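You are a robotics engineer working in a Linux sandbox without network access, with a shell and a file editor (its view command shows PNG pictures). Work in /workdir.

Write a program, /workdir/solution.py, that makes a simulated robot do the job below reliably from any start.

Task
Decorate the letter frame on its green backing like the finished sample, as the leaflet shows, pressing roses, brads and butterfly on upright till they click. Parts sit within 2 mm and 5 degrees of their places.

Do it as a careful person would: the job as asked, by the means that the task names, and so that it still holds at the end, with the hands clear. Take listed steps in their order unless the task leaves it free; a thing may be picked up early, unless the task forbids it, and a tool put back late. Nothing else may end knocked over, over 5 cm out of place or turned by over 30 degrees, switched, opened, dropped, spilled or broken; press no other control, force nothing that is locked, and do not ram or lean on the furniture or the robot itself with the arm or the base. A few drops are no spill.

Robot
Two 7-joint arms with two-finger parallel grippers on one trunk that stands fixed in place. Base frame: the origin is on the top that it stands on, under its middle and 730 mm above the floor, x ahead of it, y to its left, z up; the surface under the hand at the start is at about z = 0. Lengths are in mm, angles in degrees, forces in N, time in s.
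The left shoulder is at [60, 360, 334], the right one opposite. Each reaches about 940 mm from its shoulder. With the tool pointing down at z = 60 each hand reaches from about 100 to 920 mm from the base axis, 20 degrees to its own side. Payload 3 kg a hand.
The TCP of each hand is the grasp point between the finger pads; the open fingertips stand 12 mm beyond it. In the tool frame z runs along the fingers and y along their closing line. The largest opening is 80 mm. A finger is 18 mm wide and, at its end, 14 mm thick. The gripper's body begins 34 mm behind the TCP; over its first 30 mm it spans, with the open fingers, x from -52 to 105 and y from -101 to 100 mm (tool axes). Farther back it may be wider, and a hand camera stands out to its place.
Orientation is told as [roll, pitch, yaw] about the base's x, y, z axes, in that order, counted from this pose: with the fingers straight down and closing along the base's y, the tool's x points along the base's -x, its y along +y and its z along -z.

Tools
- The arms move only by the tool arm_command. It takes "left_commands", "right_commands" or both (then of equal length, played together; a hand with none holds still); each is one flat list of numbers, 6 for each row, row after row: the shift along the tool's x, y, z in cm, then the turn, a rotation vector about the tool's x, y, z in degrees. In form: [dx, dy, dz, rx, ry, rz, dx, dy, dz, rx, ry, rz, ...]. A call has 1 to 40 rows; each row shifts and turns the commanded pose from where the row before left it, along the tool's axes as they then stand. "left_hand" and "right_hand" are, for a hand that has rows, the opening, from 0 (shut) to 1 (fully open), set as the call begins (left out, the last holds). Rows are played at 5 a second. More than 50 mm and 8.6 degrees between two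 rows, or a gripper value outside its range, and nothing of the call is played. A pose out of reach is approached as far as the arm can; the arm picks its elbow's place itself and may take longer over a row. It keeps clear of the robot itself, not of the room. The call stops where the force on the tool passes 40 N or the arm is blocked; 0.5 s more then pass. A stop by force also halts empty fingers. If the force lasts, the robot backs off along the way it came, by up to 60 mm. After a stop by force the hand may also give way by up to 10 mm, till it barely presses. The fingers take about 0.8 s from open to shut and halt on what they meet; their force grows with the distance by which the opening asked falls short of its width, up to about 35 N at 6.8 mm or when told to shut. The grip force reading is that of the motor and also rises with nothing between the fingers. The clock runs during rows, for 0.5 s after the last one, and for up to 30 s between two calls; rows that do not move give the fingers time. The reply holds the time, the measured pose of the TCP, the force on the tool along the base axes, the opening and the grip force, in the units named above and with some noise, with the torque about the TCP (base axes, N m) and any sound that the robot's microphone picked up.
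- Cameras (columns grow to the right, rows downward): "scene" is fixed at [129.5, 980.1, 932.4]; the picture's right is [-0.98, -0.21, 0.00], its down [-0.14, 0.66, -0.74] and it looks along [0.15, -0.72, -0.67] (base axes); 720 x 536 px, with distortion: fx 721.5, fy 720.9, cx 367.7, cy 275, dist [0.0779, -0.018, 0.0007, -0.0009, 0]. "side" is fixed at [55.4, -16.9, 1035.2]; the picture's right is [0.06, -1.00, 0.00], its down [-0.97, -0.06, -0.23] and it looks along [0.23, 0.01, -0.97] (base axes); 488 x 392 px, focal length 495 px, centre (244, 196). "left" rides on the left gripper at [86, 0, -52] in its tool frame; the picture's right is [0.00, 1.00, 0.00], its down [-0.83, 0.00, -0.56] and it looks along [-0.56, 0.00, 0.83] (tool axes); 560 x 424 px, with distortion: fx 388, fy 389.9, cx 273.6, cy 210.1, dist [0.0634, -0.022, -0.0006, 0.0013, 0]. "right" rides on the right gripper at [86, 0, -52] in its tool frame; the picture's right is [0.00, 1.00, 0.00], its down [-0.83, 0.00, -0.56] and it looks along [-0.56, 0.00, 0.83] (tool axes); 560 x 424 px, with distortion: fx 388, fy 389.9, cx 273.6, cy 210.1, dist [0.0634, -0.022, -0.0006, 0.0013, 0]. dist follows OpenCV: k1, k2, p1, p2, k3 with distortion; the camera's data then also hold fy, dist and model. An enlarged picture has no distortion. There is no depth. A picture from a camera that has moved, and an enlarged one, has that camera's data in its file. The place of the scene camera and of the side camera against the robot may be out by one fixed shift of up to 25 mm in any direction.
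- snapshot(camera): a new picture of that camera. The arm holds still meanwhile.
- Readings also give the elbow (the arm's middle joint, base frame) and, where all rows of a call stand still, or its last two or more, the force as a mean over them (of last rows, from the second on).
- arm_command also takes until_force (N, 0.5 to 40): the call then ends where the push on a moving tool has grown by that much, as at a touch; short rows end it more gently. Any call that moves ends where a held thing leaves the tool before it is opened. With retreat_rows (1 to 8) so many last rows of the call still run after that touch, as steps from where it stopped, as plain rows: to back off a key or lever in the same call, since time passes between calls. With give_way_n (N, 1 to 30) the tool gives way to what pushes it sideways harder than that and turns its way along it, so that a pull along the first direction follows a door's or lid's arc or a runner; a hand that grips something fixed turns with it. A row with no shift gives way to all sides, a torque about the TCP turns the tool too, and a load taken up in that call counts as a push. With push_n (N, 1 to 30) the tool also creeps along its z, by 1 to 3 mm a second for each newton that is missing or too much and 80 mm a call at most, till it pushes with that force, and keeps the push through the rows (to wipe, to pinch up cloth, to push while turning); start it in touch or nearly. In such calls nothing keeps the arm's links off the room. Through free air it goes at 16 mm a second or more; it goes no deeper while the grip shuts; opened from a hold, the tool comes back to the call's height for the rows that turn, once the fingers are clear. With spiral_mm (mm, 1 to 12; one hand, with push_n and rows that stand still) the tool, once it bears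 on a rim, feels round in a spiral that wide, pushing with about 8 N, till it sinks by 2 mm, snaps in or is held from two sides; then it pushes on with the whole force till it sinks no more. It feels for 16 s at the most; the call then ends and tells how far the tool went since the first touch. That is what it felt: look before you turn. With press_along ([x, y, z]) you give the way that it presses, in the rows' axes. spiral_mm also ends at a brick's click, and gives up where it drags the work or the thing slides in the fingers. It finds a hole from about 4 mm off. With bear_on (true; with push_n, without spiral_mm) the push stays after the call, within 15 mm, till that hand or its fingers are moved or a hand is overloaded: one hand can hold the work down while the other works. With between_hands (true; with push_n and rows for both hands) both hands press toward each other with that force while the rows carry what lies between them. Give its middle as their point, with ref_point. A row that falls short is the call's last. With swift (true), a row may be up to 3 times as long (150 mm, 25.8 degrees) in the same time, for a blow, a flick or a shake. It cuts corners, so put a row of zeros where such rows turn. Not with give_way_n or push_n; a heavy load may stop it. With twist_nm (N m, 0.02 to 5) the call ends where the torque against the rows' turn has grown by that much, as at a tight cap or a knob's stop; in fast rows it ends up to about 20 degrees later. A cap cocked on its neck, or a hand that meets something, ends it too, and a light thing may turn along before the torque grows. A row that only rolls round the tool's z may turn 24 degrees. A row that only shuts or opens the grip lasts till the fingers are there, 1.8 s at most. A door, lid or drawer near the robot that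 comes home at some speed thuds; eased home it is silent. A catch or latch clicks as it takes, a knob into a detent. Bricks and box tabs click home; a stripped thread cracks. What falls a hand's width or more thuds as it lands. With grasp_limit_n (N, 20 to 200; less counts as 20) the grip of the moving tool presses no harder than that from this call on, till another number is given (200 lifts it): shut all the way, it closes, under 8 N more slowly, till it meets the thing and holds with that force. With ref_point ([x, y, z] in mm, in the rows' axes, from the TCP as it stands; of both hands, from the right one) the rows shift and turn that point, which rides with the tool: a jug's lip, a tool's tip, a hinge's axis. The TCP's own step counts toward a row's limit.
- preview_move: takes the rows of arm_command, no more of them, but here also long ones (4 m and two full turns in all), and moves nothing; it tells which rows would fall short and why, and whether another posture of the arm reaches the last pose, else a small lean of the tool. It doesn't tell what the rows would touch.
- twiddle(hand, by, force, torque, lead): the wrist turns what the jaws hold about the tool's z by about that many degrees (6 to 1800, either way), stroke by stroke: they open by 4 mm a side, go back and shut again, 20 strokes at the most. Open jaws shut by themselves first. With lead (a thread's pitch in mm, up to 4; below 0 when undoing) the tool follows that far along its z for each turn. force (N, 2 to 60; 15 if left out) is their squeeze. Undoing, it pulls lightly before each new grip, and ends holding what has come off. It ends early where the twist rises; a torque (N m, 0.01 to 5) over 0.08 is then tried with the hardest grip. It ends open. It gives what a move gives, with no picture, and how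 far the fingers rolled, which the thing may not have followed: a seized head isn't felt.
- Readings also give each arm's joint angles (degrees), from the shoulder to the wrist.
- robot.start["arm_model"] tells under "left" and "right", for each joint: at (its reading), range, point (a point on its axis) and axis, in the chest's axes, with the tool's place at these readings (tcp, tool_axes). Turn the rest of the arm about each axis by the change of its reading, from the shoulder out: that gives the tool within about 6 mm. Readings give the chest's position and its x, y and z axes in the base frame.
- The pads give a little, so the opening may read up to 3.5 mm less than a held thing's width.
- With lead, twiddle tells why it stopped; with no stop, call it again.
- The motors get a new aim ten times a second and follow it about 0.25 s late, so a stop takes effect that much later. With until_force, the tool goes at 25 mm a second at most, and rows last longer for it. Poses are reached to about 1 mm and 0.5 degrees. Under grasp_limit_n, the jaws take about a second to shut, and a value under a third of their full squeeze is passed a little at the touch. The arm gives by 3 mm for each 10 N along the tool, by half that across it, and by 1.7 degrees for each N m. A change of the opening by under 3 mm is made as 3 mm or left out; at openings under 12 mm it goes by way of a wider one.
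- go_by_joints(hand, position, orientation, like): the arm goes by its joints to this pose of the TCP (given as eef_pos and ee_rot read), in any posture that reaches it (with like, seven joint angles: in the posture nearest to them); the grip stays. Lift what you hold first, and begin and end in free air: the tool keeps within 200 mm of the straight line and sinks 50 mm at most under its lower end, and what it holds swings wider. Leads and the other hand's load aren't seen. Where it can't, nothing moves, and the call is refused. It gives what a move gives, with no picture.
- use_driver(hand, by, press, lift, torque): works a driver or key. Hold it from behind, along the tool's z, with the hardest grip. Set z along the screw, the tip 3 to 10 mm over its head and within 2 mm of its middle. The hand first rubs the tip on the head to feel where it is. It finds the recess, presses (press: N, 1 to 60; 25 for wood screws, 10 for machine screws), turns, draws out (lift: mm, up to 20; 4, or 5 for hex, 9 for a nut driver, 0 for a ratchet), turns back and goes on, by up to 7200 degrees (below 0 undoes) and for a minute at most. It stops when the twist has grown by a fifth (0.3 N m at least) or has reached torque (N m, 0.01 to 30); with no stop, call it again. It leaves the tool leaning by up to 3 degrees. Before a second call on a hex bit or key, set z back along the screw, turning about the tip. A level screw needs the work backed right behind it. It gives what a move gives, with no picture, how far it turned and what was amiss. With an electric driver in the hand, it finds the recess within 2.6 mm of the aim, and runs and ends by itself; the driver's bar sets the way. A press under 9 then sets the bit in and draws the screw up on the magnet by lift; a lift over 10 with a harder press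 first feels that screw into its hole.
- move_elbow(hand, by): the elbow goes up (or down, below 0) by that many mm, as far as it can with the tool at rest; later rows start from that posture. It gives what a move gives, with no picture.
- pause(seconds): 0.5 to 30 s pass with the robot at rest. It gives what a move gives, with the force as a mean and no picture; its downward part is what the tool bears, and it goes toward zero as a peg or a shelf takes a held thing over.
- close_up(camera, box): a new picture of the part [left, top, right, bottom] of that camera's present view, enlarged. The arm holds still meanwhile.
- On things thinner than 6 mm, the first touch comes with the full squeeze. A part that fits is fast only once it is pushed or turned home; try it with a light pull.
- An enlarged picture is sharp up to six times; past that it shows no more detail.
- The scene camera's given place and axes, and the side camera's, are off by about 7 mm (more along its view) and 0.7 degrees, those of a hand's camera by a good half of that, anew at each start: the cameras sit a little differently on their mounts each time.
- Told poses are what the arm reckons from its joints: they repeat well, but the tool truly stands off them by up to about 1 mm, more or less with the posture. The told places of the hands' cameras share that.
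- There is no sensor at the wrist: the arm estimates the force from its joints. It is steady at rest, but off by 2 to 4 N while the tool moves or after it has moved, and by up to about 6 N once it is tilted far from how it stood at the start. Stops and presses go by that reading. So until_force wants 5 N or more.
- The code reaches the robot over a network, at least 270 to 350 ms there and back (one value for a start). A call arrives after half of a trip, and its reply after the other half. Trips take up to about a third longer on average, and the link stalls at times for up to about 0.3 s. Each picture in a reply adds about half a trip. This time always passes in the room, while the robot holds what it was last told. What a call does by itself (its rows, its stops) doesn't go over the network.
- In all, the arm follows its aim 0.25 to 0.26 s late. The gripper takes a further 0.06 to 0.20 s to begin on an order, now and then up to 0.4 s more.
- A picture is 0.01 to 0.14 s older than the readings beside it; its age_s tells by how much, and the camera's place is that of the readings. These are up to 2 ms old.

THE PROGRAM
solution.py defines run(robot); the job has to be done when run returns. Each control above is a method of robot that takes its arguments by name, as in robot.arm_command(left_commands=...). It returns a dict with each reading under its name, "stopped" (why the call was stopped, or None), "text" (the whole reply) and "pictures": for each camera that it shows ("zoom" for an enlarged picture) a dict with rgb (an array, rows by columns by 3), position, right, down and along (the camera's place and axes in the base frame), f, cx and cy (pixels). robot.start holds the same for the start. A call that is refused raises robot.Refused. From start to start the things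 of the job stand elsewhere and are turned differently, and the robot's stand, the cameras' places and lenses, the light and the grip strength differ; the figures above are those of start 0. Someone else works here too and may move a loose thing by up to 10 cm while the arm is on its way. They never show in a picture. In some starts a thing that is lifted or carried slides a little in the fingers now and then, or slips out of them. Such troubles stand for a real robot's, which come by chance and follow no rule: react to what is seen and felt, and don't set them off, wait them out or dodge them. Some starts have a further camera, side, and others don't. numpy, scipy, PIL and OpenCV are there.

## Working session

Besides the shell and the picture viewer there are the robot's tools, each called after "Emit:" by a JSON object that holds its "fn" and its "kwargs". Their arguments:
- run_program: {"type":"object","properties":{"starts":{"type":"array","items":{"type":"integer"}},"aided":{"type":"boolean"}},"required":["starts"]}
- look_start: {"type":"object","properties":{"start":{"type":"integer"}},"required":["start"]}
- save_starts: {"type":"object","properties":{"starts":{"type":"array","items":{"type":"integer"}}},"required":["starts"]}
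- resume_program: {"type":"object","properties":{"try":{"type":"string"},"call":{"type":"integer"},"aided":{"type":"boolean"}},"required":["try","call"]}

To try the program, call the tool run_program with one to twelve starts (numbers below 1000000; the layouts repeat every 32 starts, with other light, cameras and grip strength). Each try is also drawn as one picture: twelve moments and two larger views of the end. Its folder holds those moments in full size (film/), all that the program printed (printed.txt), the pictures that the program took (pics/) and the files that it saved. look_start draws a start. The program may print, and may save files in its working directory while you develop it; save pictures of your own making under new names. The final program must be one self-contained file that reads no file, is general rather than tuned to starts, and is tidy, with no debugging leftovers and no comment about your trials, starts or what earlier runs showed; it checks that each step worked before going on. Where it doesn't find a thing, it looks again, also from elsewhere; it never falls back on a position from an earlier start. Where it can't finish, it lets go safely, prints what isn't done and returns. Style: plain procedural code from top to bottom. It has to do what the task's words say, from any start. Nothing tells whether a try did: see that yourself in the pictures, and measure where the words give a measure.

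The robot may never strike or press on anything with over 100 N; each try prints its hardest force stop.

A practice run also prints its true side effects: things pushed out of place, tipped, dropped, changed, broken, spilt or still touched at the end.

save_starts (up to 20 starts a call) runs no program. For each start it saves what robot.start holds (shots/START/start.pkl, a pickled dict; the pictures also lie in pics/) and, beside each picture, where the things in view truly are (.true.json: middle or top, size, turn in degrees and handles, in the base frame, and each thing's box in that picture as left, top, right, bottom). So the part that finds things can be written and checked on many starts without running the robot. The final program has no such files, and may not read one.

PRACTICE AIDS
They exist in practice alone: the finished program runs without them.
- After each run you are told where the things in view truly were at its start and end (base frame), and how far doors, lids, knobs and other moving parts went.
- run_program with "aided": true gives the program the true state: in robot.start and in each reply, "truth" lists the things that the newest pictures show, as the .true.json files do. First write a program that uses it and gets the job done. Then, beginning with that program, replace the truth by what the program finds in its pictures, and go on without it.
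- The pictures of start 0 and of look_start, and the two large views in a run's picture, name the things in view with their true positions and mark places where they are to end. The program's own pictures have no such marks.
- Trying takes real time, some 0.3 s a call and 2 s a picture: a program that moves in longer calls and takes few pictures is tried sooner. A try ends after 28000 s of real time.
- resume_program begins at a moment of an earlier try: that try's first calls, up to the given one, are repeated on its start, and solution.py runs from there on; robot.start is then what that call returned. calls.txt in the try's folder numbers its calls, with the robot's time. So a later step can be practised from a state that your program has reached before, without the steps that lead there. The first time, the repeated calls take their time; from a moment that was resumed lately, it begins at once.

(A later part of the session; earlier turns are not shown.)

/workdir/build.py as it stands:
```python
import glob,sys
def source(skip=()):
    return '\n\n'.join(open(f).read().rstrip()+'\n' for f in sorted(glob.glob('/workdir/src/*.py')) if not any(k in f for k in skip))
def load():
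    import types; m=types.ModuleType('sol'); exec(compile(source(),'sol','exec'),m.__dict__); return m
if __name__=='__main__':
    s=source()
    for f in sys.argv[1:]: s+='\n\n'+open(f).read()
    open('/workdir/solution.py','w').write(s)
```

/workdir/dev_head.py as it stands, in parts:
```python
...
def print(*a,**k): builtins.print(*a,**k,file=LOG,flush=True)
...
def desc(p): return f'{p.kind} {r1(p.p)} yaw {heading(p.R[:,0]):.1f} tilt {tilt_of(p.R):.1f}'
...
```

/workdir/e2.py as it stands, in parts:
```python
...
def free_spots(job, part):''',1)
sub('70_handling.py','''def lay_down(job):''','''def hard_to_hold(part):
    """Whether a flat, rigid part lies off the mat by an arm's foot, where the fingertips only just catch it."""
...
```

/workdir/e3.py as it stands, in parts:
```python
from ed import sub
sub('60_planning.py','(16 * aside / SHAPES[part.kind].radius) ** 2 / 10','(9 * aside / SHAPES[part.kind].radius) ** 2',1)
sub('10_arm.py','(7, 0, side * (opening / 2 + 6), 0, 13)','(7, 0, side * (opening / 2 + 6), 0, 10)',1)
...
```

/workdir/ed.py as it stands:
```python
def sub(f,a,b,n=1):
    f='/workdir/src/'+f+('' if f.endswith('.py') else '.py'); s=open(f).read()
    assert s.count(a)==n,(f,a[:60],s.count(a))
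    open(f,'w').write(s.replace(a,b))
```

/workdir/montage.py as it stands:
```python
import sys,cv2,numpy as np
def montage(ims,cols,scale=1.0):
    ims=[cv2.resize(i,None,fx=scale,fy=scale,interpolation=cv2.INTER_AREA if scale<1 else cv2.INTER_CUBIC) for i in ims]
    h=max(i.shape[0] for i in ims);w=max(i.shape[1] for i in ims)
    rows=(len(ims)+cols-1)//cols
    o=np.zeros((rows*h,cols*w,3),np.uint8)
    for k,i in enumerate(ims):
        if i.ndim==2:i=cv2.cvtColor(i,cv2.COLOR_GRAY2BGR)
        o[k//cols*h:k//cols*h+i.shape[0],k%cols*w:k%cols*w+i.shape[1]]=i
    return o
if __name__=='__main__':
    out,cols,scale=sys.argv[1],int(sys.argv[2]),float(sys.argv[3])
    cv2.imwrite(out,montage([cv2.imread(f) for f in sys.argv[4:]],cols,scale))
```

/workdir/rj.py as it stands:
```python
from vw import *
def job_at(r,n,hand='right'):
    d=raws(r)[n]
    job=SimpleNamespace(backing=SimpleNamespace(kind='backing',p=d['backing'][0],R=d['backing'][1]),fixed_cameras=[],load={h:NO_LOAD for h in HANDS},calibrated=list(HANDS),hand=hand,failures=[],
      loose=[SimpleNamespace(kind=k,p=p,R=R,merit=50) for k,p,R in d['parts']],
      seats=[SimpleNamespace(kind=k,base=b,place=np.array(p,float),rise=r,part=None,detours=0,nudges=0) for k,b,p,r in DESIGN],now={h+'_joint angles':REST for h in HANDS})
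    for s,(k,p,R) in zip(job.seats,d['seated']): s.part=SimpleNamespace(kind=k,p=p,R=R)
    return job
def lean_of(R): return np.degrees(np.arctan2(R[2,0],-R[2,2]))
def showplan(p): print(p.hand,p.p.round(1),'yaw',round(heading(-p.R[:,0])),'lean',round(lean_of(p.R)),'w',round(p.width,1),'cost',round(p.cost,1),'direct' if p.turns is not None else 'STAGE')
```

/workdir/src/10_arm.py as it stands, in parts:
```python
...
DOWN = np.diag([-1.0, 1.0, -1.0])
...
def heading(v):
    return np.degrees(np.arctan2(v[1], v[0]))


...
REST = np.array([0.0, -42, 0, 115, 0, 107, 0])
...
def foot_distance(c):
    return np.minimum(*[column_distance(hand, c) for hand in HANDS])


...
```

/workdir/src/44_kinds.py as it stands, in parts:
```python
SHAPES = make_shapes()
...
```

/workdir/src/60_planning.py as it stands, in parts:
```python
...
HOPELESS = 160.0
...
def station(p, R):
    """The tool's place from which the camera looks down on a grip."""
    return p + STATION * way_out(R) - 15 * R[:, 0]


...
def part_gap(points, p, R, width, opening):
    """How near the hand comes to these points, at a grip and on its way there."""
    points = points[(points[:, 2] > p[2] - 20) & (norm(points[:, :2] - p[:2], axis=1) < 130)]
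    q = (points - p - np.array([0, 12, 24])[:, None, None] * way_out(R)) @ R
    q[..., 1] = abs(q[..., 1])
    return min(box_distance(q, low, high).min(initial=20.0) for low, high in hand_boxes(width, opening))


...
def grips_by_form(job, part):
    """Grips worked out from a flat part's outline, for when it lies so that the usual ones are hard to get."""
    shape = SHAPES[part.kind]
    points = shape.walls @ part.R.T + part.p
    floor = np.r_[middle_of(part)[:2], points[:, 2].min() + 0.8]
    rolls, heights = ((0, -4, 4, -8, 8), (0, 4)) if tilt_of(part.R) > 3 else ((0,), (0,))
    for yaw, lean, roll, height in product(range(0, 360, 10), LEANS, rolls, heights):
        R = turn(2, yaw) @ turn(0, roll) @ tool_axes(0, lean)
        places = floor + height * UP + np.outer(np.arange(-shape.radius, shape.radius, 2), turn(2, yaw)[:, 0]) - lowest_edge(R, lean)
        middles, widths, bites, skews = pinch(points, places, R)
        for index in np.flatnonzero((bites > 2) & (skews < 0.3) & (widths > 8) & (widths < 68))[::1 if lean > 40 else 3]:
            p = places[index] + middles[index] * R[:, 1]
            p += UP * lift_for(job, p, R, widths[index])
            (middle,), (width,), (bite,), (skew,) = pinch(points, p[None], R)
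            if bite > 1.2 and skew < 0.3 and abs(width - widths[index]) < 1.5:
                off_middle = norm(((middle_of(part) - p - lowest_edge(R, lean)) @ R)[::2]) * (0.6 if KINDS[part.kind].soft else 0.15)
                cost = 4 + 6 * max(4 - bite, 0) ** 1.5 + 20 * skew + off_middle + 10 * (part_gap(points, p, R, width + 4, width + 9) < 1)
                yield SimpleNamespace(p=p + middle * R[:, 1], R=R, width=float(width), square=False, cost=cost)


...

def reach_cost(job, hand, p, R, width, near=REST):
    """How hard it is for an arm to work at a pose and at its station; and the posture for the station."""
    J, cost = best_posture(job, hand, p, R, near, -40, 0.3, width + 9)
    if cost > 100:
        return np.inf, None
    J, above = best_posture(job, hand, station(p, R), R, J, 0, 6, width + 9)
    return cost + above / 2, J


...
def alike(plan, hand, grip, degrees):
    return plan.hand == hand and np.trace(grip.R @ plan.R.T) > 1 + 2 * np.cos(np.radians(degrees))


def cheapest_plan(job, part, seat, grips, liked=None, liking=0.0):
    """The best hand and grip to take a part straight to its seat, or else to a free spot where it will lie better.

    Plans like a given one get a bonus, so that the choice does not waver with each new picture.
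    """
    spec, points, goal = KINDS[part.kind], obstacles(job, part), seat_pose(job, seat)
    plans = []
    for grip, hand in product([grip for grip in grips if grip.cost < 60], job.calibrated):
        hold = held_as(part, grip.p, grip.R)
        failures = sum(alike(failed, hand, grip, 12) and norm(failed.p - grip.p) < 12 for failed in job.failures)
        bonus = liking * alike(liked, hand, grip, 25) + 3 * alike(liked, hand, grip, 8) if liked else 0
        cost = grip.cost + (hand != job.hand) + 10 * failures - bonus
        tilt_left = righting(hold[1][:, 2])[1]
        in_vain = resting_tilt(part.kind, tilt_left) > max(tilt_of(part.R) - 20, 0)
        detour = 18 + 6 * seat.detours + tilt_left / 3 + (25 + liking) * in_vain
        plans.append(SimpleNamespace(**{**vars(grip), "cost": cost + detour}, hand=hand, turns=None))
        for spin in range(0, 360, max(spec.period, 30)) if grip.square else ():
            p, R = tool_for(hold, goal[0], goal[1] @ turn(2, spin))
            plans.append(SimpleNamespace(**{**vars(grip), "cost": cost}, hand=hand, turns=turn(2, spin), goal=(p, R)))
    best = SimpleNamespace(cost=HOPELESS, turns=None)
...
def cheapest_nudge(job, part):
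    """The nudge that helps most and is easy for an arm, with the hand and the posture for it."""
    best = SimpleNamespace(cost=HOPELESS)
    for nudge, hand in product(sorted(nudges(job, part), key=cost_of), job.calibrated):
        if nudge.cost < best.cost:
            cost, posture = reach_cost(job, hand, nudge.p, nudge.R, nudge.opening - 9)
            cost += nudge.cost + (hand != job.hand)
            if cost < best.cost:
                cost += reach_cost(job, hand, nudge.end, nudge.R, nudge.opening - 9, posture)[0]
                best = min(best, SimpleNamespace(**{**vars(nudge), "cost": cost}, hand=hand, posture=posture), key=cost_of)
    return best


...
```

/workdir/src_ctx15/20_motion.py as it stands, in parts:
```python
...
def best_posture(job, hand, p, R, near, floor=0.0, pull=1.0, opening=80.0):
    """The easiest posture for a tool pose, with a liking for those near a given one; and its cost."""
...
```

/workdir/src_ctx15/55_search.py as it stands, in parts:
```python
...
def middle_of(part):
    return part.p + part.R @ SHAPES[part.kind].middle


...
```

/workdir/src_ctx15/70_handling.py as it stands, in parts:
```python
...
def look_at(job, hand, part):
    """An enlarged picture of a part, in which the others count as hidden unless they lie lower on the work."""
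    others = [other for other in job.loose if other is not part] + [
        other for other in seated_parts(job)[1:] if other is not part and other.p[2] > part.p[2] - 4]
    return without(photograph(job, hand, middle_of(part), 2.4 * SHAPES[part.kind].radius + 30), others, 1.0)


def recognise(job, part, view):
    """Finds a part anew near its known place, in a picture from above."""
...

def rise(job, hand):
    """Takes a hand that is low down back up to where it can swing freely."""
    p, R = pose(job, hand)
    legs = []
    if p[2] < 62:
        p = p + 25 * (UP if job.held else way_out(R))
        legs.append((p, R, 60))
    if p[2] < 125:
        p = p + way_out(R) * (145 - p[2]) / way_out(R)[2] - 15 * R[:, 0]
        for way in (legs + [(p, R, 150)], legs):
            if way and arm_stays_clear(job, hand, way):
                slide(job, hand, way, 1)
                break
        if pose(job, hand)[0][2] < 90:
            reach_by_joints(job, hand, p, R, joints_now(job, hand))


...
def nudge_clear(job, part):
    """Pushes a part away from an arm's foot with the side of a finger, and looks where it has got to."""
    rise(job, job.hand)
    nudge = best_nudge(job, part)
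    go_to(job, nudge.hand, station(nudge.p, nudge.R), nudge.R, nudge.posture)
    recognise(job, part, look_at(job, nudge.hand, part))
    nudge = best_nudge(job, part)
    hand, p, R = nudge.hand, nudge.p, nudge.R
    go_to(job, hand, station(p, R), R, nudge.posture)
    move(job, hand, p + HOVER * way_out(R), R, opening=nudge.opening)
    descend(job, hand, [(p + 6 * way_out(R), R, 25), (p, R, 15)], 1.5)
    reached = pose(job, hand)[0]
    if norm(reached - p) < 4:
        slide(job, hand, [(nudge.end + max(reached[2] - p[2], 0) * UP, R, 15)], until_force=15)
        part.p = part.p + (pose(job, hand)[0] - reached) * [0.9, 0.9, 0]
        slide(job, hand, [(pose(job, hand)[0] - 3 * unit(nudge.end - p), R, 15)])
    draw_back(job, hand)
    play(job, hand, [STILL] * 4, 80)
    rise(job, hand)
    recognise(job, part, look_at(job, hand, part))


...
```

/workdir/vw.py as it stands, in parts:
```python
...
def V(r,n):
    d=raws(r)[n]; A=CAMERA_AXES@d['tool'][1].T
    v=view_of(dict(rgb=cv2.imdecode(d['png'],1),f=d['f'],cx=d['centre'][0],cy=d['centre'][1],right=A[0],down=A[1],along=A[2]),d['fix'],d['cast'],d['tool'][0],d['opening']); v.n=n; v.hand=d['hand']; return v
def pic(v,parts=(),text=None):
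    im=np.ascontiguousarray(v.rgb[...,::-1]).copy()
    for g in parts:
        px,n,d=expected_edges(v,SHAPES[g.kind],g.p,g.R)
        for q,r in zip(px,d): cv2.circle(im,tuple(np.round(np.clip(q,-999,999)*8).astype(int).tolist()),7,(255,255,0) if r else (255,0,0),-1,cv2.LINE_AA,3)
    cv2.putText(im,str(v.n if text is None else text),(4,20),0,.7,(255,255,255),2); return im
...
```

```bash
cd /workdir && cat > t50.py <<'EOF'
from rj import *
r='040_start344'
ims=[]
for n in (101,102,103,104):
    v=V(r,n); job=job_at(r,n+1 if n in(102,104) else n)
    b=[p for p in job.loose if p.kind=='butterfly']
    ims.append(pic(v,b))
cv2.imwrite('v/a.png',montage(ims,2,1))
sh=SHAPES['butterfly']; print(sh.radius,sh.middle,sh.walls.min(0),sh.walls.max(0))
import matplotlib
EOF
python3 t50.py 2>&1 | tail -3; grep -n "butterfly" src/40_tables.py src/42_shapes.py | cut -c1-400
```

```text
  File "/workdir/t50.py", line 10, in <module>
    import matplotlib
ModuleNotFoundError: No module named 'matplotlib'
src/42_shapes.py:85:        "butterfly": shape_of([np.concatenate(at_heights(wing, 5, 11.2)) for wing in wings] + [body, turned_solid([(8.2, 0), (8.2, 6)])],
```

View /workdir/v/a.png

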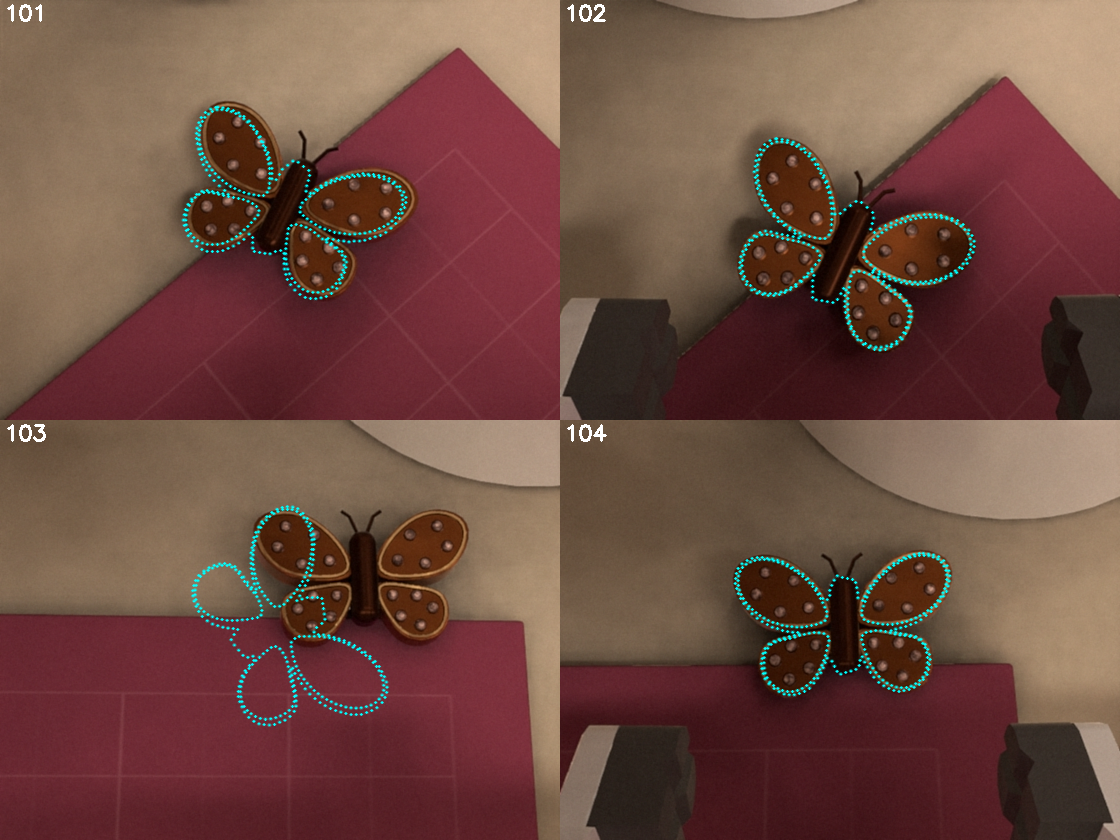

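```bash
cd /workdir && rm -rf src_ctx16 && cp -r src src_ctx16 && cat > t51.py <<'EOF'
# camera-edge keep-out model vs. all logged low, leaning poses near a foot
from vw import *
import re
rows=[]
for f in sorted(glob.glob('runs/0[34]*_start*/log.txt')):
    bias={}
    for l in open(f):
        m=re.match(r'\s+\[(\d+)\] t\S+ arm (\w) (\[\S+\]) (\[\S+\]) F\S+ o([\d.]+)',l)
        if not m: continue
        p=np.array(eval(m[3])); R=Rotation.from_euler('xyz',eval(m[4]),degrees=True).as_matrix()@DOWN
        if p[2]>60 or foot_distance(p)>60: continue
        e=p+np.linspace((106,-20,-33),(106,20,-33),9)@R.T
        g=foot_distance(e).min()+9.5
        rows.append((g,'meet' in l,f[5:18],m[1],m[2],p,round(np.degrees(np.arctan2(R[2,0],-R[2,2]))),round(heading(-R[:,0])),m[5],e[:,2].min()))
rows.sort(key=lambda r:r[0])
for r in rows[:45]: print(f'{r[0]:.1f}',*r[1:9],round(r[9]))
print('blocked with more gap:')
for r in rows[45:]:
    if r[1]: print(f'{r[0]:.1f}',*r[1:9],round(r[9]))
EOF
python3 t51.py
```

```text
-1.0 False 030_start96/l 108 l [ 190.9 -372.7   22.5] 43 23 35.6 114
-0.5 False 035_start161/ 105 r [ 166.  -442.    20.4] 49 -61 37.6 118
-0.5 False 035_start161/ 106 r [ 166.  -442.    20.5] 49 -61 27.2 119
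-0.2 False 040_start338/ 396 r [159.1 280.1  20.6] 52 -3 27.6 124
-0.0 False 040_start338/ 397 r [159.3 280.1  20.9] 52 -3 16.1 125
-0.0 True 040_start338/ 399 r [159.3 280.1  20.9] 52 -3 16.1 125
-0.0 True 040_start344/ 316 l [177.9 313.8  30.2] 52 0 49.1 134
-0.0 False 040_start344/ 317 l [177.9 313.7  29.2] 52 0 57.1 133
0.1 False 040_start344/ 373 l [177.6 313.7  29. ] 52 0 49.1 133
0.1 False 040_start344/ 374 l [177.6 313.7  29. ] 52 0 57.1 133
0.2 True 040_start344/ 328 r [176.4 297.2  31.7] 49 0 80.0 133
0.3 False 040_start332/ 689 l [ 186.  -325.8   29.1] 49 49 29.9 131
0.3 True 040_start332/ 691 l [ 186.  -325.8   29.1] 49 49 29.9 131
0.3 True 038_start239/ 197 l [ 159.4 -280.7   33.1] 52 20 67.0 137
0.3 True 038_start239/ 209 r [ 159.6 -280.4   32.9] 52 20 66.7 137
0.3 False 038_start239/ 210 r [ 159.6 -280.4   32.9] 52 20 74.6 137
0.4 False 038_start225/ 135 r [ 163.5 -439.1   19.3] 52 -80 35.5 119
0.4 False 038_start239/ 198 l [ 159.5 -280.6   33.2] 52 20 74.9 137
0.4 False 038_start225/ 136 r [ 163.5 -439.2   19.3] 52 -80 24.2 119
0.6 False 035_start182/ 559 r [161.6 274.2  19.2] 49 -16 26.5 121
0.6 False 030_start96/l 109 l [ 192.4 -374.3   26. ] 43 23 0.6 118
0.6 False 039_start271/ 114 l [ 169.6 -273.1   24.9] 45 15 79.9 123
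0.6 True 039_start303/ 116 l [ 169.1 -272.7   25.3] 45 15 80.1 123
0.6 False 038_start239/ 187 r [ 159.6 -281.1   33.4] 52 20 74.6 137
0.6 False 035_start182/ 560 r [161.7 274.2  19.2] 49 -16 16.7 121
0.7 False 030_start96/l 110 l [ 192.5 -374.2   26.2] 43 23 9.5 118
0.7 True 038_start239/ 186 r [ 159.7 -281.1   33.5] 52 20 66.7 137
0.8 False 040_start344/ 361 r [178.4 313.8  24.8] 52 0 56.9 129
0.8 True 040_start344/ 350 r [176.3 296.6  31.2] 49 0 79.8 133
0.9 False 040_start344/ 292 r [178.4 314.1  25.3] 52 0 50.0 129
0.9 False 040_start344/ 360 r [178.4 313.8  24.8] 52 0 48.9 129
1.0 False 040_start344/ 293 r [178.5 314.   25.3] 52 0 58.0 129
1.0 False 038_start239/ 245 l [ 161.3 -277.6   34.6] 49 15 74.9 135
1.1 True 038_start239/ 244 l [ 161.3 -277.6   34.7] 49 15 67.0 135
1.2 True 040_start344/ 301 r [177.  296.8  32.6] 49 0 80.0 134
1.2 True 040_start344/ 401 r [178.  313.5  33.7] 52 0 48.9 138
1.2 False 040_start332/ 688 l [ 186.  -325.8   29. ] 49 49 40.7 131
1.3 False 033_start130/ 661 r [ 156.5 -282.    22.7] 54 53 32.2 128
1.3 True 038_start239/ 221 l [ 161.6 -277.4   35.1] 49 15 67.0 135
1.3 False 038_start239/ 222 l [ 161.6 -277.3   35.1] 49 15 74.9 135
1.4 False 032_start139/ 369 r [166.4 268.4  17.2] 45 -14 23.4 115
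1.4 False 038_start225/ 127 r [ 167.  -444.    20.3] 49 -61 21.4 118
1.4 False 038_start225/ 128 r [ 167.  -444.    20.3] 49 -61 29.6 118
1.4 False 033_start130/ 662 r [ 156.6 -281.9   22.8] 54 53 20.6 128
1.5 False 038_start239/ 233 r [ 157.5 -279.4   31.3] 52 15 66.7 133
blocked with more gap:
1.6 True 040_start344/ 386 r [177.2 296.5  31.9] 49 0 79.8 134
1.7 True 038_start207/ 126 l [ 170.7 -289.1   32.3] 49 31 56.7 130
2.5 True 033_start143/ 236 r [ 157.2 -284.7   32.7] 54 24 64.3 136
9.4 True 035_start175/ 112 l [ 174.8 -282.2   47.8] 45 5 0.0 146
15.5 True 035_start186/ 372 r [165.7 299.2  47. ] 54 -43 0.0 152
17.2 True 033_start143/ 214 l [ 164.8 -277.2   48.3] 54 -10 20.7 153
20.2 True 033_start143/ 251 l [ 166.8 -278.    50.9] 54 -11 22.8 156
20.6 True 033_start143/ 228 r [ 164.4 -276.3   51.6] 54 -11 21.1 157
```

```bash
cd /workdir && cat > e50.py <<'EOF'
from ed import sub
sub('60_planning.py','''def reach_cost(job, hand, p, R, width, near=REST):
    """How hard it is for an arm to work at a pose and at its station; and the posture for the station."""
    J, cost = best_posture(job, hand, p, R, near, -40, 0.3, width + 9)
''','''def overreach(p, R):
    """How far the camera's front edge would have to pass the point where the controller stops it at an arm's column."""
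    return max(-8.5 - foot_distance(p + np.linspace((106, -20, -33), (106, 20, -33), 5) @ R.T).min(), 0)


def reach_cost(job, hand, p, R, width, near=REST):
    """How hard it is for an arm to work at a pose and at its station; and the posture for the station."""
    J, cost = best_posture(job, hand, p, R, near, -40, 0.3, width + 9)
    cost += 10 * overreach(p, R) ** 2
''')
EOF
python3 e50.py; cat > t52.py <<'EOF'
from rj import *
import time
r='040_start344'
for n in (103,105,106,109,114):
    job=job_at(r,n); b=[p for p in job.loose if p.kind=='butterfly'][0]; seat=job.seats[4]
    print(n,desc(b),'foot',foot_distance(middle_of(b)))
    for g in (usual_grips,grips_by_form):
        p=cheapest_plan(job,b,seat,g(job,b))
        if p.cost<HOPELESS: showplan(p); print('   over',overreach(p.p,p.R))
        else: print('none')
    q=cheapest_nudge(job,b)
    if q.cost<HOPELESS: print('nudge',q.hand,q.p,q.end,q.opening,round(heading(-q.R[:,0])),round(lean_of(q.R)),q.cost,overreach(q.p,q.R))
EOF
python3 t52.py
```

```text
103 butterfly [175.4 293.8   5.2] yaw 24.5 tilt 4.1 foot 29.706565018270908
left [180.6 293.5  24.4] yaw 30 lean 54 w 26.5 cost 27.2 STAGE
   over 0
right [181.3 293.3  23.8] yaw -40 lean 54 w 52.9 cost 24.6 STAGE
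   over 0
nudge right [180.78 281.14  21.47] [180.67 236.14  21.47] 80 0 49 18.075191420315594 0
105 butterfly [160.7 314.   -1.6] yaw 91.5 tilt 1.4 foot 7.219167846749201
none
right [176.6 314.5  21.3] yaw 0 lean 52 w 40.2 cost 105.7 STAGE
   over 2.103171709366592
nudge right [173.11 297.71  22.71] [173.   252.71  22.71] 80 0 54 91.94199072578243 0
106 butterfly [160.2 313.9  -0.3] yaw 91.6 tilt 5.6 foot 7.381716159378669
none
right [176.7 314.4  21.3] yaw 0 lean 52 w 40.3 cost 97.3 STAGE
   over 1.9614315193479257
nudge right [173.22 297.53  22.71] [173.1  252.53  22.71] 80 0 54 82.27045923723371 0
109 butterfly [159.6 313.2  -0.7] yaw 91.6 tilt 5.0 foot 6.9311349366802375
none
none
nudge right [182.37 348.22  22.71] [170.61 304.78  22.71] 0 -15 54 88.2947857413334 0
114 butterfly [160.4 314.   -1.2] yaw 91.5 tilt 2.9 foot 7.165899303503224
none
none
nudge right [173.02 297.62  22.71] [172.91 252.62  22.71] 80 0 54 92.40727253781523 0
```

```bash
cd /workdir && cat > t53.py <<'EOF'
import glob,re
for f in sorted(glob.glob('runs/03[3-9]_start*/log.txt')+glob.glob('runs/04*_start*/log.txt')):
    L=open(f).read().split('\n'); plan=None
    for i,l in enumerate(L):
        if l.startswith('plan '): plan=l
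        if 'grasp_limit_n' in l and plan and 'STAGE' in plan and not re.search('rose|brad|pearl|frame',plan):
            out='ok'
            for m in L[i+1:]:
                if m.startswith('Setback'): out=m[9:60]; break
                if m.startswith(('plan','SEAT')): break
            lean=int(re.search(r'lean (-?\d+)',plan)[1])
            if lean>30: print(f[5:17],int(f.split('start')[1].split('/')[0])%32,plan[5:-6],re.search(r'o[\d.]+/[\d.]+',l)[0],out)
            plan=None
EOF
python3 t53.py
```

```text
033_start129 1 curled swirl right [164.4,-442.9,19.6] yaw -80 lean 52 w 27.2 cost 35.9 o25.6/23.6 the curled swirl has slipped out of the fingers
033_start129 1 collar right [253.6,-409.2,22.5] yaw -12 lean 52 w 48.9 cost 4.3 o47.6/0.1 ok
033_start130 2 butterfly left [217.2,265.6,17.1] yaw -82 lean 44 w 26.5 cost 5.3 o23.4/20.1 ok
033_start143 15 curled swirl left [166.5,-276.7,22.3] yaw 31 lean 49 w 57.8 cost 16.3 o50.0/0.0 the fingers did not close on the curled swirl as th
033_start156 28 butterfly left [203.9,337.2,22.7] yaw -2 lean 53 w 26.5 cost 4.4 o23.8/21.4 ok
033_start159 31 butterfly right [160.2,212.0,18.8] yaw -15 lean 50 w 26.5 cost 4.7 o23.2/21.7 ok
033_start164 4 butterfly left [175.9,258.6,24.2] yaw -85 lean 54 w 53.4 cost 12.3 o53.4/21.0 ok
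033_start168 8 long swirl right [192.0,-541.4,24.0] yaw -17 lean 53 w 13 cost 4.3 o11.6/24.0 ok
033_start169 9 butterfly left [178.1,277.3,24.3] yaw -66 lean 50 w 26.5 cost 6.0 o23.7/15.6 ok
033_start170 10 butterfly left [262.1,342.8,23.0] yaw 71 lean 53 w 26.5 cost 5.3 o23.5/23.9 ok
033_start170 10 collar right [199.1,-292.4,22.9] yaw 13 lean 53 w 48.9 cost 4.3 o48.3/0.1 ok
033_start172 12 collar left [309.1,-451.8,23.0] yaw 62 lean 45 w 48.9 cost 5.1 o48.3/0.5 ok
034_start143 15 curled swirl left [170.5,-281.4,20.6] yaw 41 lean 49 w 26.0 cost 33.4 o24.5/21.8 ok
035_start161 1 curled swirl right [167.1,-441.6,19.9] yaw -61 lean 49 w 28.7 cost 33.9 o27.2/23.3 the curled swirl has slipped out of the fingers
035_start161 1 collar right [254.4,-409.3,22.7] yaw -12 lean 52 w 48.9 cost 4.3 o49.6/0.1 ok
035_start161 1 curled swirl right [146.0,-493.5,17.6] yaw -55 lean 49 w 12.3 cost 5.7 o8.6/19.7 ok
035_start174 14 long swirl right [372.3,-522.8,23.8] yaw -14 lean 45 w 13 cost 4.3 o11.5/23.8 ok
035_start174 14 collar right [314.7,-452.5,22.5] yaw -10 lean 52 w 48.9 cost 4.2 o48.1/0.1 ok
035_start175 15 curled swirl left [164.9,-279.2,19.4] yaw 35 lean 49 w 58.3 cost 58.2 o57.5/22.9 ok
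035_start175 15 long swirl right [387.2,-458.1,23.9] yaw -30 lean 45 w 12.6 cost 4.2 o11.5/23.5 ok
035_start175 15 butterfly left [160.0,143.6,20.4] yaw -60 lean 52 w 53.1 cost 8.9 o52.5/22.8 ok
035_start175 15 collar right [293.0,-449.6,22.4] yaw 16 lean 52 w 48.9 cost 4.3 o48.0/1.0 ok
035_start176 16 butterfly right [206.0,319.3,21.3] yaw -20 lean 52 w 14.9 cost 12.6 o15.4/19.2 ok
035_start179 19 long swirl right [388.4,-260.1,21.6] yaw -55 lean 45 w 13 cost 21.2 o5.5/0.1 the fingers did not close on the long swirl as they
035_start179 19 butterfly right [163.0,227.3,20.4] yaw -11 lean 49 w 26.5 cost 4.6 o23.3/22.0 ok
035_start180 20 butterfly left [223.8,431.9,21.3] yaw 20 lean 52 w 40.4 cost 10.3 o40.5/21.9 ok
035_start185 25 collar right [236.5,-353.0,22.5] yaw 15 lean 52 w 48.9 cost 4.9 o47.9/0.5 ok
035_start185 25 collar right [281.5,-458.7,23.2] yaw -38 lean 46 w 48.9 cost 5.4 o48.2/0.0 ok
035_start186 26 butterfly left [183.2,411.4,24.1] yaw -18 lean 53 w 26.5 cost 10.5 o23.5/22.2 ok
035_start186 26 collar left [182.4,-275.9,17.4] yaw 51 lean 46 w 48.9 cost -2.2 o48.4/0.1 ok
035_start187 27 butterfly left [204.3,398.4,23.7] yaw 66 lean 51 w 26.5 cost 7.0 o23.7/17.6 ok
035_start189 29 butterfly right [185.3,213.9,24.0] yaw -14 lean 54 w 26.5 cost 4.6 o23.5/20.0 ok
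035_start190 30 butterfly left [225.1,381.8,25.0] yaw 16 lean 52 w 26.5 cost 5.5 o23.2/19.9 ok
038_start193 1 curled swirl right [164.6,-440.6,19.6] yaw -80 lean 52 w 27.1 cost 30.0 o25.8/25.1 ok
038_start193 1 curled swirl right [210.1,-458.8,23.5] yaw -28 lean 52 w 12.3 cost 11.9 o11.2/20.7 ok
038_start205 13 curled swirl left [176.0,-258.5,22.6] yaw 51 lean 43 w 12.3 cost 6.2 o11.3/23.6 ok
038_start207 15 curled swirl left [163.9,-278.2,21.9] yaw 31 lean 49 w 58.2 cost 24.1 o56.7/23.9 ok
038_start207 15 curled swirl left [173.8,-291.0,24.9] yaw 40 lean 49 w 58.4 cost 26.5 o57.8/22.6 ok
038_start225 1 curled swirl right [166.4,-443.8,19.8] yaw -61 lean 49 w 28.7 cost 31.5 o21.4/0.0 the fingers did not close on the curled swirl as th
038_start225 1 curled swirl right [162.9,-439.4,19.6] yaw -80 lean 52 w 25.7 cost 41.0 o24.2/24.6 ok
038_start225 1 curled swirl right [213.1,-466.9,23.5] yaw -8 lean 52 w 12.3 cost 11.2 o11.3/20.6 ok
038_start239 15 curled swirl left [164.2,-277.8,21.9] yaw 31 lean 49 w 58.1 cost 48.9 o52.1/0.0 the fingers did not close on the curled swirl as th
038_start257 1 curled swirl right [165.3,-442.0,19.6] yaw -80 lean 52 w 27.1 cost 33.7 o26.0/22.9 ok
038_start257 1 curled swirl right [212.0,-458.2,23.5] yaw -26 lean 52 w 12.3 cost 12.2 o11.3/21.2 ok
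039_start258 2 butterfly left [217.6,263.8,19.7] yaw -85 lean 51 w 26.5 cost 5.6 o23.4/22.0 ok
039_start271 15 curled swirl left [154.5,-254.7,21.6] yaw 30 lean 45 w 58.0 cost 30.3 o51.5/0.1 the fingers did not close on the curled swirl as th
039_start271 15 curled swirl right [151.3,-251.2,21.1] yaw 100 lean 54 w 12.3 cost 24.0 o10.6/22.1 ok
039_start271 15 curled swirl left [194.6,-248.2,28.1] yaw 20 lean 45 w 26.0 cost 41.2 o24.5/21.9 ok
039_start271 15 long swirl right [388.1,-459.3,23.8] yaw -30 lean 45 w 12.6 cost 4.2 o11.5/22.2 ok
039_start271 15 collar right [294.4,-450.4,22.5] yaw 17 lean 52 w 48.9 cost 4.3 o47.9/0.5 ok
039_start279 23 butterfly left [193.2,284.4,23.4] yaw -66 lean 53 w 26.5 cost 5.8 o23.6/20.5 ok
039_start279 23 butterfly left [220.5,254.9,25.0] yaw -62 lean 52 w 26.5 cost 10.8 o23.4/21.4 ok
039_start282 26 butterfly left [183.9,411.9,22.7] yaw -16 lean 53 w 26.5 cost 9.3 o23.6/20.3 ok
039_start282 26 butterfly left [238.6,410.9,24.9] yaw -14 lean 52 w 26.5 cost 11.0 o23.2/19.4 ok
039_start282 26 collar left [182.1,-276.4,17.4] yaw 52 lean 45 w 48.9 cost 7.1 o48.0/0.9 ok
039_start288 0 curled swirl right [193.7,-356.8,21.6] yaw -9 lean 54 w 58.5 cost 15.0 o57.4/23.5 ok
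039_start289 1 curled swirl right [164.3,-440.5,19.6] yaw -80 lean 52 w 27.1 cost 33.6 o25.9/24.1 ok
039_start289 1 curled swirl right [210.8,-458.8,23.5] yaw -27 lean 52 w 12.3 cost 11.7 o11.2/22.9 ok
039_start289 1 collar right [253.5,-408.8,22.4] yaw -12 lean 52 w 48.9 cost 4.3 o49.1/0.0 ok
039_start289 1 collar left [338.0,-138.6,38.9] yaw 16 lean 45 w 36.5 cost 22.2 o37.1/0.0 ok
039_start293 5 butterfly right [215.0,346.6,23.9] yaw -40 lean 45 w 53.1 cost 9.7 o52.8/22.6 the butterfly has slipped out of the fingers
039_start294 6 butterfly right [183.9,254.1,25.7] yaw -5 lean 45 w 26.5 cost 4.6 o23.5/19.2 ok
039_start294 6 collar right [231.1,-389.1,22.5] yaw 3 lean 52 w 48.9 cost 5.4 o48.2/0.1 ok
039_start295 7 butterfly left [184.5,450.4,23.7] yaw 2 lean 54 w 26.5 cost 6.4 o23.7/16.7 ok
039_start295 7 butterfly left [245.1,415.5,25.0] yaw 3 lean 52 w 26.5 cost 10.5 o23.4/17.2 ok
039_start303 15 curled swirl left [154.3,-255.3,21.6] yaw 20 lean 45 w 58.6 cost 37.5 o57.6/22.9 ok
039_start303 15 curled swirl left [195.6,-309.4,22.4] yaw 60 lean 45 w 26.8 cost 22.7 o25.5/22.2 ok
039_start303 15 long swirl right [386.9,-458.7,23.8] yaw -30 lean 45 w 12.6 cost 4.2 o11.4/23.8 ok
039_start303 15 collar right [292.9,-457.3,22.4] yaw -19 lean 52 w 48.9 cost 4.2 o47.7/0.7 ok
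039_start305 17 collar left [161.7,-135.6,18.9] yaw 3 lean 43 w 48.9 cost 4.6 o47.2/0.2 ok
040_start325 5 butterfly right [214.6,348.3,22.2] yaw -40 lean 45 w 53.0 cost 9.8 o52.8/25.8 ok
040_start325 5 collar left [327.4,59.3,38.8] yaw 30 lean 49 w 48.9 cost 10.5 o47.8/0.9 ok
040_start327 7 butterfly left [183.1,449.5,23.2] yaw 5 lean 54 w 26.5 cost 6.7 o23.5/22.4 ok
040_start327 7 butterfly left [244.6,415.5,25.0] yaw 4 lean 52 w 26.5 cost 10.5 o23.5/23.0 ok
040_start327 7 collar left [324.7,159.7,38.2] yaw 32 lean 50 w 48.9 cost 11.1 o47.9/0.3 ok
040_start332 12 collar left [308.8,-452.2,23.0] yaw 62 lean 45 w 48.9 cost 5.1 o48.2/0.5 ok
040_start336 16 butterfly right [206.4,318.7,21.3] yaw -20 lean 52 w 14.9 cost 12.5 o15.4/24.4 ok
040_start338 18 butterfly right [217.3,305.7,21.6] yaw -10 lean 45 w 52.6 cost 9.7 o52.5/22.4 ok
040_start340 20 butterfly left [216.4,424.0,22.7] yaw -10 lean 54 w 53.0 cost 10.5 o52.9/20.7 ok
040_start344 24 butterfly right [181.3,293.3,23.8] yaw -40 lean 54 w 52.9 cost 10.6 o44.9/0.1 the fingers did not close on the butterfly as they 
040_start346 26 butterfly left [183.3,411.9,23.7] yaw -17 lean 53 w 26.5 cost 9.5 o23.5/17.1 ok
040_start346 26 collar left [158.5,-115.3,18.1] yaw 3 lean 39 w 48.9 cost -5.4 o47.9/0.6 ok
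040_start346 26 collar left [183.4,-276.4,17.3] yaw 52 lean 45 w 48.9 cost 6.4 o47.2/0.4 ok
040_start348 28 butterfly right [205.1,337.2,23.8] yaw -4 lean 53 w 26.5 cost 4.7 o23.4/21.7 ok
040_start348 28 collar right [222.4,-306.5,22.6] yaw 19 lean 52 w 48.9 cost 5.1 o47.7/0.9 ok
040_start350 30 butterfly left [225.1,382.1,25.0] yaw 16 lean 52 w 26.5 cost 5.5 o23.7/11.2 ok
040_start350 30 butterfly left [224.8,383.5,25.0] yaw 16 lean 52 w 26.5 cost 11.5 o23.4/19.3 the butterfly has slipped out of the fingers
040_start350 30 butterfly right [218.6,380.1,21.5] yaw -40 lean 49 w 52.9 cost 15.8 o52.8/25.0 ok
```

```bash
cd /workdir && cat > e51.py <<'EOF'
from ed import sub
sub('60_planning.py','''def cheapest_plan(job, part, seat, grips, liked=None, liking=0.0):''','''def failures_like(job, hand, grip):
    return sum(alike(failed, hand, grip, 12) and norm(failed.p - grip.p) < 12 for failed in job.failures)


def cheapest_plan(job, part, seat, grips, liked=None, liking=0.0):''')
sub('60_planning.py','''        failures = sum(alike(failed, hand, grip, 12) and norm(failed.p - grip.p) < 12 for failed in job.failures)
''','')
sub('60_planning.py','10 * failures - bonus','10 * failures_like(job, hand, grip) - bonus')
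sub('60_planning.py','cost += nudge.cost + (hand != job.hand)','cost += nudge.cost + (hand != job.hand) + 15 * failures_like(job, hand, nudge)')
sub('60_planning.py','''    """Grips worked out from a flat part's outline, for when it lies so that the usual ones are hard to get."""''',
'''    """Grips worked out from a flat part's outline, for when it lies so that the usual ones are hard to get.

    One across the part's widest span is less liked, as the part may twist out of it.
    """''')
sub('60_planning.py','''                cost = 4 + 6 * max(4 - bite, 0) ** 1.5 + 20 * skew + off_middle + 10 * (part_gap(points, p, R, width + 4, width + 9) < 1)
''','''                cost = 4 + 6 * max(4 - bite, 0) ** 1.5 + 20 * skew + off_middle + 10 * (part_gap(points, p, R, width + 4, width + 9) < 1)
                cost += (6 + 30 * skew) * (width > 1.55 * shape.radius)
''')
sub('70_handling.py','''    hand, p, R = nudge.hand, nudge.p, nudge.R
''','''    hand, p, R, lay_at = nudge.hand, nudge.p, nudge.R, middle_of(part)
''')
sub('70_handling.py','''    rise(job, hand)
    recognise(job, part, look_at(job, hand, part))
''','''    rise(job, hand)
    recognise(job, part, look_at(job, hand, part))
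    if norm((middle_of(part) - lay_at)[:2]) < 6:
        job.failures.append(nudge)
''')
EOF
python3 e51.py; python3 t52.py; python3 -c "
from vw import *
print({k:round(s.radius,1) for k,s in SHAPES.items()})"; cat mkresume.py t7.py
```

```text
103 butterfly [175.4 293.8   5.2] yaw 24.5 tilt 4.1 foot 29.706565018270908
left [180.6 293.5  24.4] yaw 30 lean 54 w 26.5 cost 27.2 STAGE
   over 0
right [192.8 300.1  24.6] yaw 5 lean 49 w 34.9 cost 25.3 STAGE
   over 0
nudge right [180.78 281.14  21.47] [180.67 236.14  21.47] 80 0 49 18.075191420315594 0
105 butterfly [160.7 314.   -1.6] yaw 91.5 tilt 1.4 foot 7.219167846749201
none
right [176.6 314.5  21.3] yaw 0 lean 52 w 40.2 cost 105.7 STAGE
   over 2.103171709366592
nudge right [173.11 297.71  22.71] [173.   252.71  22.71] 80 0 54 91.94199072578243 0
106 butterfly [160.2 313.9  -0.3] yaw 91.6 tilt 5.6 foot 7.381716159378669
none
right [176.7 314.4  21.3] yaw 0 lean 52 w 40.3 cost 97.3 STAGE
   over 1.9614315193479257
nudge right [173.22 297.53  22.71] [173.1  252.53  22.71] 80 0 54 82.27045923723371 0
109 butterfly [159.6 313.2  -0.7] yaw 91.6 tilt 5.0 foot 6.9311349366802375
none
none
nudge right [182.37 348.22  22.71] [170.61 304.78  22.71] 0 -15 54 88.2947857413334 0
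114 butterfly [160.4 314.   -1.2] yaw 91.5 tilt 2.9 foot 7.165899303503224
none
none
nudge right [173.02 297.62  22.71] [172.91 252.62  22.71] 80 0 54 92.40727253781523 0
{'backing': np.float64(141.9), 'frame': np.float64(130.7), 'curled swirl': np.float64(32.9), 'long swirl': np.float64(38.9), 'letter': np.float64(56.8), 'butterfly': np.float64(30.0), 'collar': np.float64(26.8), 'pearl': np.float64(7.0), 'brass brad': np.float64(8.9), 'steel brad': np.float64(8.9), 'teal rose': np.float64(15.8), 'pink rose': np.float64(20.1), 'cream rose': np.float64(24.5)}
# python3 mkresume.py run seat_index [extra.py]  -> solution.py that resumes there; prints the call number
import sys,pickle,base64,zlib,build
from vw import rundir
def states(r):
    f=open(rundir(r)+'/states.pkl','rb'); L=[]
    while True:
        try: L.append(pickle.load(f))
        except EOFError: return L
def write(blob,body):
    s=build.source()+'\n\n'+open('dev_head.py').read()+f'''
import base64,zlib
def _run(robot):
    job=SimpleNamespace(**pickle.loads(zlib.decompress(base64.b64decode({base64.b64encode(zlib.compress(blob))!r}))),robot=Spy(robot),now=robot.start); DEV.job=job; DEV.longest=9000
    for seat in job.seats: seat.nudges=0
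    body(job)
'''+body
    open('solution.py','w').write(s)
if __name__=='__main__':
    k=int(sys.argv[2]); n,i,blob=[s for s in states(sys.argv[1]) if s[1]==k][0]
    last=int(sys.argv[3]) if len(sys.argv)>3 and sys.argv[3].isdigit() else 17
    write(blob,open(sys.argv[3]).read() if len(sys.argv)>3 and not sys.argv[3].isdigit() else f'''
def body(job):
    for seat in job.seats[{k}:{last}]:
        if can_take_part(job,seat): fill(job,seat)
    for hand in HANDS: attempt(park,job,hand)
''')
    print('call',n)
from inst import *
import json,time,sys
YB=json.load(open('yb.json'))
def lean_of(R): return np.degrees(np.arctan2(R[2,0],-R[2,2]))
def mkjob(s):
    job=SimpleNamespace(backing=SimpleNamespace(kind='backing',p=np.array([350.,YB[s],14]),R=turn(2,-90)),fixed_cameras=[],load={h:NO_LOAD for h in HANDS},calibrated=list(HANDS),hand='left',failures=[],loose=[],
      seats=[SimpleNamespace(kind=k,base=b,place=np.array(p,float),rise=r,part=None,detours=0,nudges=0) for k,b,p,r in DESIGN],now={h+'_joint angles':REST for h in HANDS})
    for t in json.load(open(f'shots/{s}/pics/000_scene.true.json'))['things']:
        if t['name'] not in KIND: continue
        p,R=origin(t); k=KIND[t['name']]
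        if t['tilt']>13 and KINDS[k].waist:
            R=turn(2,np.random.uniform(0,360))@turn(0,t['tilt']); c=np.array(t['centre'],float); p=resting(SH[k],R,grounded(job,c))
        elif t['tilt']>0: p[2]=level_at(job,p[None],8)[0]
        job.loose.append(SimpleNamespace(kind=k,p=p,R=R,merit=50,tilt=t['tilt']))
    return job
if __name__=='__main__':
  np.random.seed(0); T=[]
  for s in range(int(sys.argv[1]),int(sys.argv[2])):
    job=mkjob(s)
    for seat in job.seats:
        c=[p for p in job.loose if p.kind==seat.kind]
        if c:
            part=c[0]; r=min(norm(part.p[:2]-[60,y]) for y in (356.4,-356.4)); t=time.time()
            try:
                pl=best_plan(job,part,seat); T.append(time.time()-t)
                if pl.cost>14 and not 35<pl.cost<50: print(s,part.kind,part.p.round().tolist(),'r',round(r),'tilt',part.tilt,pl.hand[0],'cost',round(pl.cost),'lean',round(lean_of(pl.R)),'direct' if pl.turns is not None else 'stage')
                if pl.turns is None: T.append(-1)
            except Setback as e: print(s,part.kind,part.p.round(),'r',round(r),'FAIL')
            forget(job,part)
        p,R=seat_pose(job,seat); seat.part=SimpleNamespace(kind=seat.kind,p=p,R=R)
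  T=np.array(T); print('staged',(T<0).sum(),'time',T[T>0].mean(),T.max())
```

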